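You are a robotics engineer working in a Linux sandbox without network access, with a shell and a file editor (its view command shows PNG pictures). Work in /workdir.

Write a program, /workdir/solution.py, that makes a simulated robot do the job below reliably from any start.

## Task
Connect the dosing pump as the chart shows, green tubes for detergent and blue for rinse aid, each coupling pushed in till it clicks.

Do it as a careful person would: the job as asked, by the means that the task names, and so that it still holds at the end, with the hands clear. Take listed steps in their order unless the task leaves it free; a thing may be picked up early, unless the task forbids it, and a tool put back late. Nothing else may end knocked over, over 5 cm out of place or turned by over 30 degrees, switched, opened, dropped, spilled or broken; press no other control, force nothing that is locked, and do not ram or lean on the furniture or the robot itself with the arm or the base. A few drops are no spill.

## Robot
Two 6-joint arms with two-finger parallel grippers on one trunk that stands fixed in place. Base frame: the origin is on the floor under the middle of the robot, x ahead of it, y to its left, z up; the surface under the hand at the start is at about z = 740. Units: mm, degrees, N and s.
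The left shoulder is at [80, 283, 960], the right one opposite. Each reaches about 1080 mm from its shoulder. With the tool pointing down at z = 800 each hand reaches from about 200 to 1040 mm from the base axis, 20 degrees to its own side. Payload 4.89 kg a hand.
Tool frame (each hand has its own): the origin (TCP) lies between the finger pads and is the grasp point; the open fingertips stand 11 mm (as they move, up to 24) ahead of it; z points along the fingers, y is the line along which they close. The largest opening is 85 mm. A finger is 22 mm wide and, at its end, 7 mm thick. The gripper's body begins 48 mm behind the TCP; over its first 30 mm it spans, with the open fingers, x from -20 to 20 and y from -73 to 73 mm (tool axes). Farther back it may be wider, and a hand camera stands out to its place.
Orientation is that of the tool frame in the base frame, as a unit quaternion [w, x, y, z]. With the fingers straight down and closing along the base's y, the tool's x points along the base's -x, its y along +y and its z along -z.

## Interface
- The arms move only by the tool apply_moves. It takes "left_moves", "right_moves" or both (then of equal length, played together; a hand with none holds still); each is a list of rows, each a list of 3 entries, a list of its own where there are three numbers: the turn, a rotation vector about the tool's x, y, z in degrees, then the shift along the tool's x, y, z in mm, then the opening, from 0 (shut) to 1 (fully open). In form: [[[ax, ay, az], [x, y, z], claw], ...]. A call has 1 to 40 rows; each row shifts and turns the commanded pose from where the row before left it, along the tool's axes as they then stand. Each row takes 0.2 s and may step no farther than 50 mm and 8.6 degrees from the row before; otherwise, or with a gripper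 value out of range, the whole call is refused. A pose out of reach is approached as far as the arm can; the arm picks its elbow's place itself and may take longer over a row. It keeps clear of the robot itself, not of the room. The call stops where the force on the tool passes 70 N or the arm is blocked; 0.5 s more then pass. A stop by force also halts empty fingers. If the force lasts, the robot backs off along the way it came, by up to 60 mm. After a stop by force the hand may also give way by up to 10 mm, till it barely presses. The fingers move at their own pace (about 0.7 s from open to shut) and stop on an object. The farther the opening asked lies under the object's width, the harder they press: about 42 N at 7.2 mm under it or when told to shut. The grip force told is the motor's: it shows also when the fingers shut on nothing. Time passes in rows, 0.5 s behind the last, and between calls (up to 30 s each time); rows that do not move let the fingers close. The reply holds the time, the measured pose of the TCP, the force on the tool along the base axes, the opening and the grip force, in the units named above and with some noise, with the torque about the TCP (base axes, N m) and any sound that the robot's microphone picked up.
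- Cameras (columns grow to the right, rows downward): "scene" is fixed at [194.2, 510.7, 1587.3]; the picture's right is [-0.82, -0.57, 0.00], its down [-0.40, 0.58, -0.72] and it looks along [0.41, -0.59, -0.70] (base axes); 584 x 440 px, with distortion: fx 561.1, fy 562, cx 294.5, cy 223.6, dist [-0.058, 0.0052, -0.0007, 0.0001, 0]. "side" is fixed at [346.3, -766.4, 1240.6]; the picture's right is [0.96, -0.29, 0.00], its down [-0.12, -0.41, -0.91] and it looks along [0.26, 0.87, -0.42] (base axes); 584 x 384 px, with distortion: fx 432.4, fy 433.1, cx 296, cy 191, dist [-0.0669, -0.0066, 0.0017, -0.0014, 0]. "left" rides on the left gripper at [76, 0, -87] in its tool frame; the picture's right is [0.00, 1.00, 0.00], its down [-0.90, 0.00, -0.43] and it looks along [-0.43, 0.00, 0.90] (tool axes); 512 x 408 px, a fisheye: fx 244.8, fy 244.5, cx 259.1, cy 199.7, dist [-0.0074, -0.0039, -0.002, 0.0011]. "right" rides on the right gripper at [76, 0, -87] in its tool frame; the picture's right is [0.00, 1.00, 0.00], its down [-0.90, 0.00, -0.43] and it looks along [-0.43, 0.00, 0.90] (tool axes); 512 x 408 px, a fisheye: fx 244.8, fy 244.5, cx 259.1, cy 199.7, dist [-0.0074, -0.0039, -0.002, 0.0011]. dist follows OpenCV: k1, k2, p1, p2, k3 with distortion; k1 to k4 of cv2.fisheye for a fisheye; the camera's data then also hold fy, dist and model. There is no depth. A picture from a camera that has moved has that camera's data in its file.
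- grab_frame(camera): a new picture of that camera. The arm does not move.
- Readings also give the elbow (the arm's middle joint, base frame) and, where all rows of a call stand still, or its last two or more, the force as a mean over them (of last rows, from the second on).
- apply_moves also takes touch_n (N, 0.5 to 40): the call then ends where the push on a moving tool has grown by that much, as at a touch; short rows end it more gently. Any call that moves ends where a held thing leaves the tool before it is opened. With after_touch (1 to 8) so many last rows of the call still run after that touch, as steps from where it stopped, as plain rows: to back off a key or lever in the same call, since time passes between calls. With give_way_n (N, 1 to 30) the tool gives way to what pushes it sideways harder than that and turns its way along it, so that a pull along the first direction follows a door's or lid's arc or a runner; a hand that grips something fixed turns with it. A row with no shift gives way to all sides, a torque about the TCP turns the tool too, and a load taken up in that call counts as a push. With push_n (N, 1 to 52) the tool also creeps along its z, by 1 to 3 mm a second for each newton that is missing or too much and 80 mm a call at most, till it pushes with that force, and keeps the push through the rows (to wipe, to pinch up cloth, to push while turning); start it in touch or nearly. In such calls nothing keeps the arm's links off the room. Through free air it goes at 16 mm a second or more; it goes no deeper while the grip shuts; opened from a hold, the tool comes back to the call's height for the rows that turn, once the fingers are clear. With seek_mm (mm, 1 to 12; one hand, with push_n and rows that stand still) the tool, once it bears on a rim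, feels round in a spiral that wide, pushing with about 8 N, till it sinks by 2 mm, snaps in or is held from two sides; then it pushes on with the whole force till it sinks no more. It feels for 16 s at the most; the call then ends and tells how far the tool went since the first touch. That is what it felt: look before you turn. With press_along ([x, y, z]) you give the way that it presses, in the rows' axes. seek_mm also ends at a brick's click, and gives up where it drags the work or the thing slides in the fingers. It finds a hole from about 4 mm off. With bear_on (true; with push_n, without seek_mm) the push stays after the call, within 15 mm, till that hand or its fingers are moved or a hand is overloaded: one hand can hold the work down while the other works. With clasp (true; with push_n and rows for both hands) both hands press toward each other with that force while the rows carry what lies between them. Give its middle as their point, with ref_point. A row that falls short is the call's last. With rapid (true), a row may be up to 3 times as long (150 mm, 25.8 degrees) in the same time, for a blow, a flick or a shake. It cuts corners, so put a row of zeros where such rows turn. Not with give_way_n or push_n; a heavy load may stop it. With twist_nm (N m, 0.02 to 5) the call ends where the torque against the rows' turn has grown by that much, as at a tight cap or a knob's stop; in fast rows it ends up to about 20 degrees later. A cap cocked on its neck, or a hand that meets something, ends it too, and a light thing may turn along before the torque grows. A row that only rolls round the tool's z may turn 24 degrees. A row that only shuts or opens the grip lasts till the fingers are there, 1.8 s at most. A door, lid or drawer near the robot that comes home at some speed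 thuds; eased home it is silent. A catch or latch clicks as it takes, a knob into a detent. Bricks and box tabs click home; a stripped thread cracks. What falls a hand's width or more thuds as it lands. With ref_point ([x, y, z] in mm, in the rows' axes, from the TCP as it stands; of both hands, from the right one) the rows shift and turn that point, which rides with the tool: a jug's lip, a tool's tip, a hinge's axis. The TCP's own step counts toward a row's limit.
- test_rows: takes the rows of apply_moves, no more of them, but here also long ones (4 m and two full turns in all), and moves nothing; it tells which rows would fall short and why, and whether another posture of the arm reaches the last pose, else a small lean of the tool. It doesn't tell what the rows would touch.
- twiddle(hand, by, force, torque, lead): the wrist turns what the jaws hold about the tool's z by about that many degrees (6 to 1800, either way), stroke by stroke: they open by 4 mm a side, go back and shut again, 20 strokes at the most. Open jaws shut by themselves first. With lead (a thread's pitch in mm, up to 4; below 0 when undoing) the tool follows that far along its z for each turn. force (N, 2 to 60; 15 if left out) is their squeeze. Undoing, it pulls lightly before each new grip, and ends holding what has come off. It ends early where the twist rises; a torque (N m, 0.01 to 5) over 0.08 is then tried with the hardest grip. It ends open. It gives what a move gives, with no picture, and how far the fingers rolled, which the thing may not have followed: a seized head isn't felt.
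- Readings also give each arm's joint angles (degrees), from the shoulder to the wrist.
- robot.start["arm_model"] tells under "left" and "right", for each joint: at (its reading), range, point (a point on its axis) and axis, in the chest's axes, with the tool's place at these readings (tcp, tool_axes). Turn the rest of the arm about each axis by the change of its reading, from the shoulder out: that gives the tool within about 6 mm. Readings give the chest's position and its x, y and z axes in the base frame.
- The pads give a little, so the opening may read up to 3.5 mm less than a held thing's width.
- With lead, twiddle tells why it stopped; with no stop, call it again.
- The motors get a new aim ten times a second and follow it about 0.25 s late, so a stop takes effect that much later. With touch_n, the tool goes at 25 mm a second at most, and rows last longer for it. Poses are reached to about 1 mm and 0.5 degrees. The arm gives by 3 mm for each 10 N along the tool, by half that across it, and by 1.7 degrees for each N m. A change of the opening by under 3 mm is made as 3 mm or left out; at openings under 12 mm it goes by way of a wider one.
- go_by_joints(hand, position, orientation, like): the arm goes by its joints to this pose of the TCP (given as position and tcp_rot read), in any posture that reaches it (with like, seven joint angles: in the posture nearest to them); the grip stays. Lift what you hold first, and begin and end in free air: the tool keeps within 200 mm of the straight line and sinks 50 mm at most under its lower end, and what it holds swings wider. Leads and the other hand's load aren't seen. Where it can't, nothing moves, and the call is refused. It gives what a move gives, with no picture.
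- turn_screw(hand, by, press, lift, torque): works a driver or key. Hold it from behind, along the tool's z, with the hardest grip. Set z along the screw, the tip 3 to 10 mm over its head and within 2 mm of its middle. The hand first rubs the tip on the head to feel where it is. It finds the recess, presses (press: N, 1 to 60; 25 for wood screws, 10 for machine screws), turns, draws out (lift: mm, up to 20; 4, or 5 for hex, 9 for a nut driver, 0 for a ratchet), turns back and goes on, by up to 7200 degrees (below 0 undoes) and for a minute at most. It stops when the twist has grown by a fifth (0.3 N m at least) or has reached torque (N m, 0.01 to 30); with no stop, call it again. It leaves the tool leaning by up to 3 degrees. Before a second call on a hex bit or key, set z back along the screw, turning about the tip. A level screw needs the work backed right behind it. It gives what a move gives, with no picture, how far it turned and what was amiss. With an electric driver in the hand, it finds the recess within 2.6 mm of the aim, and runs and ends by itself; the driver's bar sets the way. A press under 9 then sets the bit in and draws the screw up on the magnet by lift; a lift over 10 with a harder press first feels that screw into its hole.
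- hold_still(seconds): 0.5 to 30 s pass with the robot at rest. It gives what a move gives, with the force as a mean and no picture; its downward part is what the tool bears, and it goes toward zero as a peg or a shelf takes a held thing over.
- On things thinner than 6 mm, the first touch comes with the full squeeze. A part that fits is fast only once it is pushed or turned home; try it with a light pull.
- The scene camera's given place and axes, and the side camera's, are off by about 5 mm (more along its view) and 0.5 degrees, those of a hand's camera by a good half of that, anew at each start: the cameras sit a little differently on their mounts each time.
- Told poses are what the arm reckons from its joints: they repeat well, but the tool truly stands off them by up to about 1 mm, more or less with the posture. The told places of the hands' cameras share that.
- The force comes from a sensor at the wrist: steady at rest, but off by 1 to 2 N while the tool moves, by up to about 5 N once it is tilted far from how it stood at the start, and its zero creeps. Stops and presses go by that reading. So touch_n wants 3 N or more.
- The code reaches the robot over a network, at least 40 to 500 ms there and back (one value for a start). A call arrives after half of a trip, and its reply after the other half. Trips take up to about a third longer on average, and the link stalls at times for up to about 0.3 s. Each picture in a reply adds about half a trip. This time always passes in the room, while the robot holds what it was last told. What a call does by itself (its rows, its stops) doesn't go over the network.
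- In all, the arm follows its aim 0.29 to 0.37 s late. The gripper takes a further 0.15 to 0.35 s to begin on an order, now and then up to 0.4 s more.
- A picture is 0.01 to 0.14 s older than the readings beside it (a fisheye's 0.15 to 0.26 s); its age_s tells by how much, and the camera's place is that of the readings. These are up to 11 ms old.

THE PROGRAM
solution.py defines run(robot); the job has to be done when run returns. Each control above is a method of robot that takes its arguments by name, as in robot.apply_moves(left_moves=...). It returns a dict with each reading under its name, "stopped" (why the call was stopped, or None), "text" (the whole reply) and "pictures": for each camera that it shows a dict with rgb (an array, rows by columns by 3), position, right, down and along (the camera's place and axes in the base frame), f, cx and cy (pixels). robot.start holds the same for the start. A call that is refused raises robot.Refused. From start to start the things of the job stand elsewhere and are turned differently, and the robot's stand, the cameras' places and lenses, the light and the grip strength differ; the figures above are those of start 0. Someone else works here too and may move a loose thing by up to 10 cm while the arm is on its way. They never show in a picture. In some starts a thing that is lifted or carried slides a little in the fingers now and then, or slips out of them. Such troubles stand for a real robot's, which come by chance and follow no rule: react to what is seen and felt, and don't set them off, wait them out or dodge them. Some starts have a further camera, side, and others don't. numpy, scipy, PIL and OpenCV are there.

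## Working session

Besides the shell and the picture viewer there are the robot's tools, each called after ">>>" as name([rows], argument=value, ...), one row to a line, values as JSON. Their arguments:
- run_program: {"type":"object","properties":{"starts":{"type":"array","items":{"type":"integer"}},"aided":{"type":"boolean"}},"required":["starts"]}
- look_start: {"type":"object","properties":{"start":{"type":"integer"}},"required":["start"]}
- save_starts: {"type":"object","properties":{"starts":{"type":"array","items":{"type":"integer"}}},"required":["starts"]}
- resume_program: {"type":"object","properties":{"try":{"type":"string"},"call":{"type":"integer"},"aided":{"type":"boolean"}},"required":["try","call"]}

Start 0 reads:
clock: 0.0
left_position: [643.9, 370.4, 1036.3]
left_tcp_rot: [-0.001, -0.001, 1.0, 0.0]
left_ft_force: [0.0, 0.0, 0.0]
left_torque: [0.0, 0.0, 0.0]
left_gripper_width: 85.2
left_gripper_force: 0.1
left_joint angles: [-8.3, 12.4, 0.0, 91.9, 104.2, 90.0, -8.3]
left_elbow: [151.1, 426.0, 1374.9]
right_position: [524.7, -196.8, 1127.2]
right_tcp_rot: [0.001, -0.001, 1.0, 0.002]
right_ft_force: [0.0, 0.0, 0.0]
right_torque: [0.0, 0.0, 0.0]
right_gripper_width: 85.2
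right_gripper_force: 0.1
right_joint angles: [10.5, 0.7, 0.0, 91.6, 92.5, 89.9, 10.5]
right_elbow: [64.1, -412.0, 1385.0]
chest position: [0.1, -0.0, 960.0]
chest axes: [[1.0, 0.0004, 0.0], [-0.0004, 1.0, 0.0], [0.0, 0.0, 1.0]]
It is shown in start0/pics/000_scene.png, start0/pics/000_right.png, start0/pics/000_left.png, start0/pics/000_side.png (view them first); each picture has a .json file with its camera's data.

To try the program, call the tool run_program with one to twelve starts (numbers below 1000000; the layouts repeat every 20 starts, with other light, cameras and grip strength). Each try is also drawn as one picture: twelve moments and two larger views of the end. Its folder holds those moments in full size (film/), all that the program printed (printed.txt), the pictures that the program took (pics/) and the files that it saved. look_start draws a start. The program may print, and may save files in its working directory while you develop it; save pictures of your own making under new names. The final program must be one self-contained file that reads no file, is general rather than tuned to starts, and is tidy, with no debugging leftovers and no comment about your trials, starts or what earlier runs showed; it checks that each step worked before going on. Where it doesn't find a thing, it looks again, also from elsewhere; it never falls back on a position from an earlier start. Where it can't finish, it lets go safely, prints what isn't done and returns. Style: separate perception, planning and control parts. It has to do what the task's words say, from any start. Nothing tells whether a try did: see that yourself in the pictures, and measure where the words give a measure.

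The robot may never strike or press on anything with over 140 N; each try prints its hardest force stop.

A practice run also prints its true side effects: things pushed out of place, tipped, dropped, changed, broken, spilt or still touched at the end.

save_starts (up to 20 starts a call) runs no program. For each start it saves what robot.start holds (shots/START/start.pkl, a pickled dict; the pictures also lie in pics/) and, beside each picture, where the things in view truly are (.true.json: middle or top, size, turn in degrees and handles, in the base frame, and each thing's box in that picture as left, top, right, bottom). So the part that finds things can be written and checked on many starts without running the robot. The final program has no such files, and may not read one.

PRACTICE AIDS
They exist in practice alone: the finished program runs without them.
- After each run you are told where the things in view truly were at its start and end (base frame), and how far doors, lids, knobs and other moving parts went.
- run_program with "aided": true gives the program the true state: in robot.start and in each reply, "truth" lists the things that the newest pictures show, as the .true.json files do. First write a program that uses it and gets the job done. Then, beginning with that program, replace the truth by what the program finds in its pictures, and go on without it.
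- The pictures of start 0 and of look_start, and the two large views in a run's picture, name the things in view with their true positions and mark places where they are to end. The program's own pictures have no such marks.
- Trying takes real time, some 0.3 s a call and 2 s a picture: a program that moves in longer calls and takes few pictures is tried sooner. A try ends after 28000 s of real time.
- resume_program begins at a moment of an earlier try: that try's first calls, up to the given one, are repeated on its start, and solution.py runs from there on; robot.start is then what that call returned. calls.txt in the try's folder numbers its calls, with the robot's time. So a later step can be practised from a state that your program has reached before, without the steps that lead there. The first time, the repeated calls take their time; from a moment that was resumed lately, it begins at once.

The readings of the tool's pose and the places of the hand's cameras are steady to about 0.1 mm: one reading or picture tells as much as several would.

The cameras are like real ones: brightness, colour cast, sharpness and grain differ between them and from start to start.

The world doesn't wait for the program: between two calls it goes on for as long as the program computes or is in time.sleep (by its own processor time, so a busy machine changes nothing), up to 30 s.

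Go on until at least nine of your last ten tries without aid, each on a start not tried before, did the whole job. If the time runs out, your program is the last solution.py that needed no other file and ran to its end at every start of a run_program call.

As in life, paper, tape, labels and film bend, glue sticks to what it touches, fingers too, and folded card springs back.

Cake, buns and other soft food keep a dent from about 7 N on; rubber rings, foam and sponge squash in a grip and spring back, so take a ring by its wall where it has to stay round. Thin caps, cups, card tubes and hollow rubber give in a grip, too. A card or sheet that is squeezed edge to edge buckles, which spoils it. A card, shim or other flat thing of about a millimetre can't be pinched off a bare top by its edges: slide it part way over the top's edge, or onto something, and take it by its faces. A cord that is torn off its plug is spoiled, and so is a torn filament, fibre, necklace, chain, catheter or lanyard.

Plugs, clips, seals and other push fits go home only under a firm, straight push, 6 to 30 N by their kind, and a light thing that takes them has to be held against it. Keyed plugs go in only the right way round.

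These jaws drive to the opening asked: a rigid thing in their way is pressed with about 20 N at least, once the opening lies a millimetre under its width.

```bash
cd /workdir; ls -laR . | head -50; for f in start0/pics/*.json; do echo $f; cat $f; echo; done; nproc; free -g; python3 -c "import cv2, scipy, numpy, sys; print(cv2.__version__, scipy.__version__, numpy.__version__, sys.version)"
```

```text
.:
total 16
drwxr-xr-x  4 agent agent 4096 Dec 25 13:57 .
drwxr-xr-x 22 root  root  4096 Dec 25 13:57 ..
drwxr-xr-x  2 agent agent 4096 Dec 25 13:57 pics
drwxr-xr-x  3 agent agent 4096 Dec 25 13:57 start0

./pics:
total 8
drwxr-xr-x 2 agent agent 4096 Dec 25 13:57 .
drwxr-xr-x 4 agent agent 4096 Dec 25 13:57 ..

./start0:
total 12
drwxr-xr-x 3 agent agent 4096 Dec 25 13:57 .
drwxr-xr-x 4 agent agent 4096 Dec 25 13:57 ..
drwxr-xr-x 2 agent agent 4096 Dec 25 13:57 pics

./start0/pics:
total 1376
drwxr-xr-x 2 agent agent   4096 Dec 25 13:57 .
drwxr-xr-x 3 agent agent   4096 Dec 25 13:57 ..
-rw-r--r-- 1 agent agent    268 Jan  1  1970 000_left.json
-rw-r--r-- 1 agent agent 284713 Jan  1  1970 000_left.png
-rw-r--r-- 1 agent agent    271 Jan  1  1970 000_right.json
-rw-r--r-- 1 agent agent 349133 Jan  1  1970 000_right.png
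-rw-r--r-- 1 agent agent    274 Jan  1  1970 000_scene.json
-rw-r--r-- 1 agent agent 427913 Jan  1  1970 000_scene.png
-rw-r--r-- 1 agent agent    277 Jan  1  1970 000_side.json
-rw-r--r-- 1 agent agent 314455 Jan  1  1970 000_side.png
start0/pics/000_left.json
{"position": [568.3, 370.1, 1123.1], "right": [-0.0009, 1.0, 0.002], "down": [0.9038, -0.0001, 0.428], "along": [0.428, 0.0021, -0.9038], "f": 244.8, "cx": 259.1, "cy": 199.7, "fy": 244.5, "dist": [-0.0074, -0.0039, -0.002, 0.0011], "model": "fisheye", "age_s": 0.208}
start0/pics/000_right.json
{"position": [447.2, -196.9, 1213.8], "right": [-0.0006, 1.0, 0.0044], "down": [0.9023, -0.0014, 0.4312], "along": [0.4312, 0.0042, -0.9023], "f": 244.8, "cx": 259.1, "cy": 199.7, "fy": 244.5, "dist": [-0.0074, -0.0039, -0.002, 0.0011], "model": "fisheye", "age_s": 0.26}
start0/pics/000_scene.json
{"position": [194.2, 510.7, 1587.3], "right": [-0.8237, -0.567, 0.0], "down": [-0.3962, 0.5757, -0.7153], "along": [0.4055, -0.5892, -0.6988], "f": 561.1, "cx": 294.5, "cy": 223.6, "fy": 562.0, "dist": [-0.058, 0.0052, -0.0007, 0.0001, 0], "model": "radial", "age_s": 0.049}
start0/pics/000_side.json
{"position": [346.3, -766.4, 1240.6], "right": [0.9573, -0.2892, 0.0], "down": [-0.1228, -0.4066, -0.9053], "along": [0.2618, 0.8666, -0.4247], "f": 432.4, "cx": 296.0, "cy": 191.0, "fy": 433.1, "dist": [-0.0669, -0.0066, 0.0017, -0.0014, 0], "model": "radial", "age_s": 0.095}
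2
               total        used        free      shared  buff/cache   available
Mem:               3           0           3           0           0           3
Swap:              0           0           0
4.12.0 1.16.1 2.3.5 3.13.15 (main, Aug  5 2026, 12:25:43) [GCC 15.3.0]
```

View /workdir/start0/pics/000_scene.png

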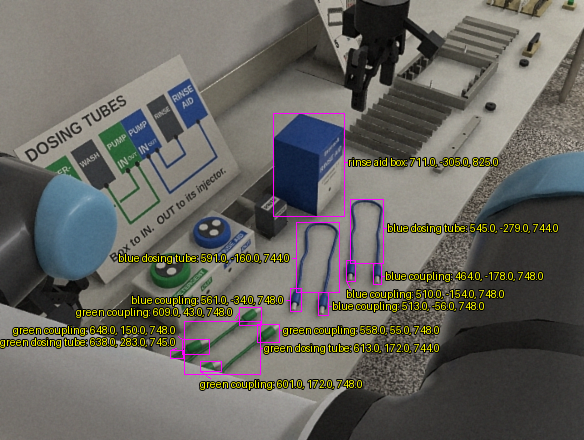

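View /workdir/start0/pics/000_right.png

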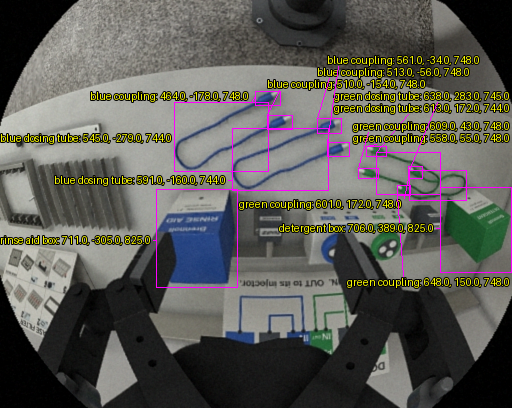

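View /workdir/start0/pics/000_left.png

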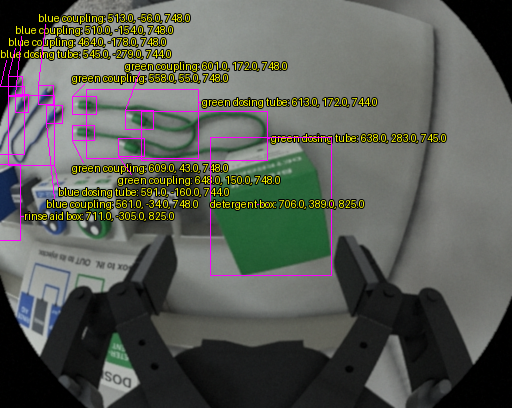

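View /workdir/start0/pics/000_side.png

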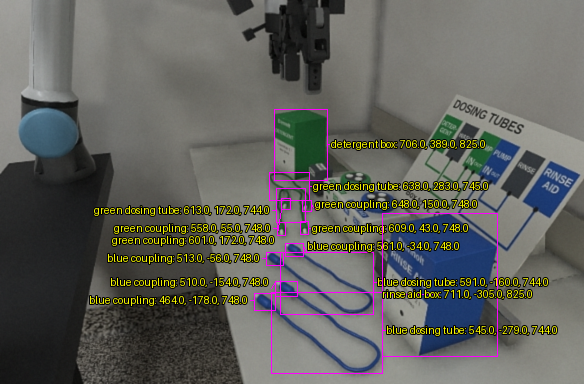

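>>> save_starts(starts=[0,1,2,3,4,5,6,7,8,9,10,11,12,13,14,15,16,17,18,19])

```text
shots/0: start.pkl, pics/000_scene.true.json, pics/000_right.true.json, pics/000_left.true.json, pics/000_side.true.json
shots/1: start.pkl, pics/000_scene.true.json, pics/000_right.true.json, pics/000_left.true.json, pics/000_side.true.json
shots/2: start.pkl, pics/000_scene.true.json, pics/000_right.true.json, pics/000_left.true.json, pics/000_side.true.json
shots/3: start.pkl, pics/000_scene.true.json, pics/000_right.true.json, pics/000_left.true.json, pics/000_side.true.json
shots/4: start.pkl, pics/000_scene.true.json, pics/000_right.true.json, pics/000_left.true.json, pics/000_side.true.json
shots/5: start.pkl, pics/000_scene.true.json, pics/000_right.true.json, pics/000_left.true.json, pics/000_side.true.json
shots/6: start.pkl, pics/000_scene.true.json, pics/000_right.true.json, pics/000_left.true.json, pics/000_side.true.json
shots/7: start.pkl, pics/000_scene.true.json, pics/000_right.true.json, pics/000_left.true.json, pics/000_side.true.json
shots/8: start.pkl, pics/000_scene.true.json, pics/000_right.true.json, pics/000_left.true.json, pics/000_side.true.json
shots/9: start.pkl, pics/000_scene.true.json, pics/000_right.true.json, pics/000_left.true.json, pics/000_side.true.json
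shots/10: start.pkl, pics/000_scene.true.json, pics/000_right.true.json, pics/000_left.true.json, pics/000_side.true.json
shots/11: start.pkl, pics/000_scene.true.json, pics/000_right.true.json, pics/000_left.true.json, pics/000_side.true.json
shots/12: start.pkl, pics/000_scene.true.json, pics/000_right.true.json, pics/000_left.true.json, pics/000_side.true.json
shots/13: start.pkl, pics/000_scene.true.json, pics/000_right.true.json, pics/000_left.true.json, pics/000_side.true.json
shots/14: start.pkl, pics/000_scene.true.json, pics/000_right.true.json, pics/000_left.true.json, pics/000_side.true.json
shots/15: start.pkl, pics/000_scene.true.json, pics/000_right.true.json, pics/000_left.true.json, pics/000_side.true.json
shots/16: start.pkl, pics/000_scene.true.json, pics/000_right.true.json, pics/000_left.true.json, pics/000_side.true.json
shots/17: start.pkl, pics/000_scene.true.json, pics/000_right.true.json, pics/000_left.true.json, pics/000_side.true.json
shots/18: start.pkl, pics/000_scene.true.json, pics/000_right.true.json, pics/000_left.true.json, pics/000_side.true.json
shots/19: start.pkl, pics/000_scene.true.json, pics/000_right.true.json, pics/000_left.true.json, pics/000_side.true.json
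```

```bash
cd /workdir; ls -la shots/0 shots/0/pics; cat shots/0/pics/000_right.true.json; python3 -c "
import pickle
s=pickle.load(open('shots/0/start.pkl','rb'))
for k,v in s.items():
    if k=='pictures':
        for c,p in v.items():
            print(c,{kk:(vv if kk!='rgb' else vv.shape) for kk,vv in p.items()})
    else: print(k,':',v)
"
```

```text
shots/0:
total 2652
drwxr-xr-x  3 agent agent    4096 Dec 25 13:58 .
drwxr-xr-x 22 agent agent    4096 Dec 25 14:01 ..
drwxr-xr-x  2 agent agent    4096 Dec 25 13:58 pics
-rw-r--r--  1 agent agent 2702492 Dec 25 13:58 start.pkl

shots/0/pics:
total 1352
drwxr-xr-x 2 agent agent   4096 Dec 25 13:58 .
drwxr-xr-x 3 agent agent   4096 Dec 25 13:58 ..
-rw-r--r-- 1 agent agent    268 Jan  1  1970 000_left.json
-rw-r--r-- 1 agent agent 269918 Jan  1  1970 000_left.png
-rw-r--r-- 1 agent agent   2604 Jan  1  1970 000_left.true.json
-rw-r--r-- 1 agent agent    271 Jan  1  1970 000_right.json
-rw-r--r-- 1 agent agent 336438 Jan  1  1970 000_right.png
-rw-r--r-- 1 agent agent   2630 Jan  1  1970 000_right.true.json
-rw-r--r-- 1 agent agent    274 Jan  1  1970 000_scene.json
-rw-r--r-- 1 agent agent 423448 Jan  1  1970 000_scene.png
-rw-r--r-- 1 agent agent   2602 Jan  1  1970 000_scene.true.json
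-rw-r--r-- 1 agent agent    277 Jan  1  1970 000_side.json
-rw-r--r-- 1 agent agent 303986 Jan  1  1970 000_side.png
-rw-r--r-- 1 agent agent   2631 Jan  1  1970 000_side.true.json
{"time_s": 0.0, "things": [{"name": "green dosing tube", "centre": [613.0, 172.0, 744.0], "corners": [[564.0, 77.0, 748.0], [614.0, 65.0, 748.0], [652.0, 255.0, 743.0], [616.0, 263.0, 743.0]], "top_z": 748.0, "box": [376, 152, 440, 194]}, {"name": "green coupling", "centre": [558.0, 55.0, 748.0], "size": [16.0, 16.0, 48.0], "yaw": -179.0, "tilt": 90, "foot_top_z": [740.0, 756.0], "box": [366, 146, 386, 156]}, {"name": "green coupling", "centre": [609.0, 43.0, 748.0], "size": [16.0, 16.0, 48.0], "yaw": -130.0, "tilt": 90, "foot_top_z": [740.0, 756.0], "box": [358, 168, 378, 178]}, {"name": "green dosing tube", "centre": [638.0, 283.0, 745.0], "corners": [[614.0, 372.0, 743.0], [611.0, 193.0, 748.0], [658.0, 171.0, 748.0], [643.0, 376.0, 743.0]], "top_z": 749.0, "box": [409, 170, 466, 200]}, {"name": "green coupling", "centre": [601.0, 172.0, 748.0], "size": [16.0, 16.0, 48.0], "yaw": -3.0, "tilt": 90, "foot_top_z": [740.0, 756.0], "box": [408, 166, 422, 178]}, {"name": "green coupling", "centre": [648.0, 150.0, 748.0], "size": [16.0, 16.0, 48.0], "yaw": -44.0, "tilt": 90, "foot_top_z": [740.0, 756.0], "box": [397, 185, 410, 195]}, {"name": "blue dosing tube", "centre": [545.0, -279.0, 744.0], "corners": [[475.0, -198.0, 748.0], [556.0, -360.0, 743.0], [603.0, -344.0, 743.0], [521.0, -175.0, 748.0]], "top_z": 748.0, "box": [174, 102, 268, 171]}, {"name": "blue coupling", "centre": [464.0, -178.0, 748.0], "size": [16.0, 16.0, 48.0], "yaw": -134.0, "tilt": 90, "foot_top_z": [740.0, 756.0], "box": [255, 91, 280, 105]}, {"name": "blue coupling", "centre": [510.0, -154.0, 748.0], "size": [16.0, 16.0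, 48.0], "yaw": -119.0, "tilt": 90, "foot_top_z": [740.0, 756.0], "box": [267, 115, 292, 129]}, {"name": "blue dosing tube", "centre": [591.0, -160.0, 744.0], "corners": [[523.0, -77.0, 748.0], [599.0, -241.0, 743.0], [646.0, -227.0, 743.0], [570.0, -55.0, 748.0]], "top_z": 748.0, "box": [232, 128, 328, 190]}, {"name": "blue coupling", "centre": [513.0, -56.0, 748.0], "size": [16.0, 16.0, 48.0], "yaw": -136.0, "tilt": 90, "foot_top_z": [740.0, 756.0], "box": [317, 118, 341, 133]}, {"name": "blue coupling", "centre": [561.0, -34.0, 748.0], "size": [16.0, 16.0, 48.0], "yaw": -121.0, "tilt": 90, "foot_top_z": [740.0, 756.0], "box": [327, 142, 349, 156]}, {"name": "detergent box", "centre": [706.0, 389.0, 825.0], "size": [110.0, 109.0, 170.0], "yaw": -74.0, "tilt": 0, "foot_top_z": [740.0, 910.0], "box": [440, 187, 511, 272]}, {"name": "rinse aid box", "centre": [711.0, -305.0, 825.0], "size": [110.0, 109.0, 170.0], "yaw": -86.0, "tilt": 0, "foot_top_z": [740.0, 910.0], "box": [156, 189, 237, 287]}]}stopped : None
text : clock: 0.0
left_position: [643.9, 370.4, 1036.3]
left_tcp_rot: [-0.001, -0.001, 1.0, 0.0]
left_ft_force: [0.0, 0.0, 0.0]
left_torque: [0.0, 0.0, 0.0]
left_gripper_width: 85.2
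left_gripper_force: 0.1
left_joint angles: [-8.3, 12.4, 0.0, 91.9, 104.2, 90.0, -8.3]
left_elbow: [151.1, 426.0, 1374.9]
right_position: [524.7, -196.8, 1127.2]
right_tcp_rot: [0.001, -0.001, 1.0, 0.002]
right_ft_force: [0.0, 0.0, 0.0]
right_torque: [0.0, 0.0, 0.0]
right_gripper_width: 85.2
right_gripper_force: 0.1
right_joint angles: [10.5, 0.7, 0.0, 91.6, 92.5, 89.9, 10.5]
right_elbow: [64.1, -412.0, 1385.0]
chest position: [0.1, -0.0, 960.0]
chest axes: [[1.0, 0.0004, 0.0], [-0.0004, 1.0, 0.0], [0.0, 0.0, 1.0]]
clock : 0.0
left_position : [643.9, 370.4, 1036.3]
left_tcp_rot : [-0.001, -0.001, 1.0, 0.0]
left_ft_force : [0.0, 0.0, 0.0]
left_torque : [0.0, 0.0, 0.0]
left_gripper_width : 85.2
left_gripper_force : 0.1
left_joint angles : [-8.3, 12.4, 0.0, 91.9, 104.2, 90.0, -8.3]
left_elbow : [151.1, 426.0, 1374.9]
right_position : [524.7, -196.8, 1127.2]
right_tcp_rot : [0.001, -0.001, 1.0, 0.002]
right_ft_force : [0.0, 0.0, 0.0]
right_torque : [0.0, 0.0, 0.0]
right_gripper_width : 85.2
right_gripper_force : 0.1
right_joint angles : [10.5, 0.7, 0.0, 91.6, 92.5, 89.9, 10.5]
right_elbow : [64.1, -412.0, 1385.0]
chest position : [0.1, -0.0, 960.0]
chest axes : [[1.0, 0.0004, 0.0], [-0.0004, 1.0, 0.0], [0.0, 0.0, 1.0]]
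scene {'position': array([ 194.2,  510.7, 1587.3]), 'right': array([-0.8237, -0.567 ,  0.    ]), 'down': array([-0.3962,  0.5757, -0.7153]), 'along': array([ 0.4055, -0.5892, -0.6988]), 'f': 561.1, 'cx': 294.5, 'cy': 223.6, 'fy': 562.0, 'dist': array([-0.058 ,  0.0052, -0.0007,  0.0001,  0.    ]), 'model': 'radial', 'age_s': 0.049, 'rgb': (440, 584, 3)}
right {'position': array([ 447.2, -196.9, 1213.8]), 'right': array([-6.0e-04,  1.0e+00,  4.4e-03]), 'down': array([ 0.9023, -0.0014,  0.4312]), 'along': array([ 0.4312,  0.0042, -0.9023]), 'f': 244.8, 'cx': 259.1, 'cy': 199.7, 'fy': 244.5, 'dist': array([-0.0074, -0.0039, -0.002 ,  0.0011]), 'model': 'fisheye', 'age_s': 0.26, 'rgb': (408, 512, 3)}
left {'position': array([ 568.3,  370.1, 1123.1]), 'right': array([-9.e-04,  1.e+00,  2.e-03]), 'down': array([ 9.038e-01, -1.000e-04,  4.280e-01]), 'along': array([ 0.428 ,  0.0021, -0.9038]), 'f': 244.8, 'cx': 259.1, 'cy': 199.7, 'fy': 244.5, 'dist': array([-0.0074, -0.0039, -0.002 ,  0.0011]), 'model': 'fisheye', 'age_s': 0.208, 'rgb': (408, 512, 3)}
side {'position': array([ 346.3, -766.4, 1240.6]), 'right': array([ 0.9573, -0.2892,  0.    ]), 'down': array([-0.1228, -0.4066, -0.9053]), 'along': array([ 0.2618,  0.8666, -0.4247]), 'f': 432.4, 'cx': 296.0, 'cy': 191.0, 'fy': 433.1, 'dist': array([-0.0669, -0.0066,  0.0017, -0.0014,  0.    ]), 'model': 'radial', 'age_s': 0.095, 'rgb': (384, 584, 3)}
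arm_model : {'left': {'at': [-8.32, 12.38, 0.0, 91.89, 104.18, 90.04, -8.27], 'range': [[-170.0, 170.0], [-95.0, 112.0], [0.0, 0.0], [2.0, 164.0], [-66.0, 273.0], [-170.0, 170.0], [-175.0, 175.0]], 'point': [[60.0, 420.0, 0.0], [80.0, 283.5, 0.0], [80.0, 283.5, 0.0], [151.1, 426.2, 415.1], [527.1, 481.2, 318.5], [545.4, 355.5, 318.5], [644.2, 370.1, 218.3]], 'axis': [[0.0, 0.0, -1.0], [-0.1447, 0.9895, 0.0], [0.0, 0.0, 0.0], [-0.1447, 0.9895, 0.0], [0.1447, -0.9895, 0.0], [0.9895, 0.1447, -0.0015], [0.0016, -0.0005, 1.0]], 'slides': [False, False, False, False, False, False, False], 'tcp': [644.0, 370.1, 76.3], 'tool_axes': [[-1.0, -0.0008, 0.0016], [-0.0008, 1.0, 0.0005], [-0.0016, 0.0005, -1.0]]}, 'right': {'at': [10.51, 0.72, 0.0, 91.63, 92.47, 89.85, 10.48], 'range': [[-170.0, 170.0], [-95.0, 112.0], [0.0, 0.0], [2.0, 164.0], [-66.0, 273.0], [-170.0, 170.0], [-175.0, 175.0]], 'point': [[60.0, -420.0, 0.0], [34.8, -284.3, 0.0], [34.8, -284.3, 0.0], [64.0, -412.1, 425.0], [449.0, -340.7, 408.9], [425.9, -215.8, 408.9], [524.4, -197.3, 309.1]], 'axis': [[0.0, 0.0, 1.0], [-0.1825, 0.9832, 0.0], [0.0, 0.0, 0.0], [-0.1825, 0.9832, 0.0], [0.1825, -0.9832, 0.0], [-0.9832, -0.1825, -0.0021], [0.0016, 0.0029, -1.0]], 'slides': [False, False, False, False, False, False, False], 'tcp': [524.6, -196.9, 167.1], 'tool_axes': [[-1.0, -0.0006, -0.0016], [-0.0006, 1.0, 0.0029], [0.0016, 0.0029, -1.0]]}}
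```

```bash
cd /workdir; mkdir -p dev view; cat > dev/mont.py <<'E'
import sys,cv2,numpy as np
def mont(files,cols,scale=1.0,labels=None):
    ims=[cv2.imread(f) if isinstance(f,str) else f for f in files]
    ims=[cv2.resize(i,None,fx=scale,fy=scale,interpolation=cv2.INTER_CUBIC if scale>1 else cv2.INTER_AREA) for i in ims]
    h=max(i.shape[0] for i in ims);w=max(i.shape[1] for i in ims)
    rows=(len(ims)+cols-1)//cols
    out=np.zeros((rows*h,cols*w,3),np.uint8)
    for k,i in enumerate(ims):
        r,c=divmod(k,cols)
        out[r*h:r*h+i.shape[0],c*w:c*w+i.shape[1]]=i
        if labels: cv2.putText(out,str(labels[k]),(c*w+3,r*h+16),0,0.5,(0,255,255),1,cv2.LINE_AA)
    return out
if __name__=='__main__':
    out,cols,scale=sys.argv[1],int(sys.argv[2]),float(sys.argv[3])
    fs=sys.argv[4:]
    cv2.imwrite(out,mont(fs,cols,scale,[f[-34:] for f in fs]))
E
python3 dev/mont.py view/a.png 3 1 shots/{0,1,2,3,4,5,6,7,8}/pics/000_scene.png
python3 dev/mont.py view/b.png 3 1 shots/{9,10,11,12,13,14,15,16,17}/pics/000_scene.png
python3 dev/mont.py view/c.png 1 2.5 shots/0/pics/000_scene.png
```

```text
(no output)
```

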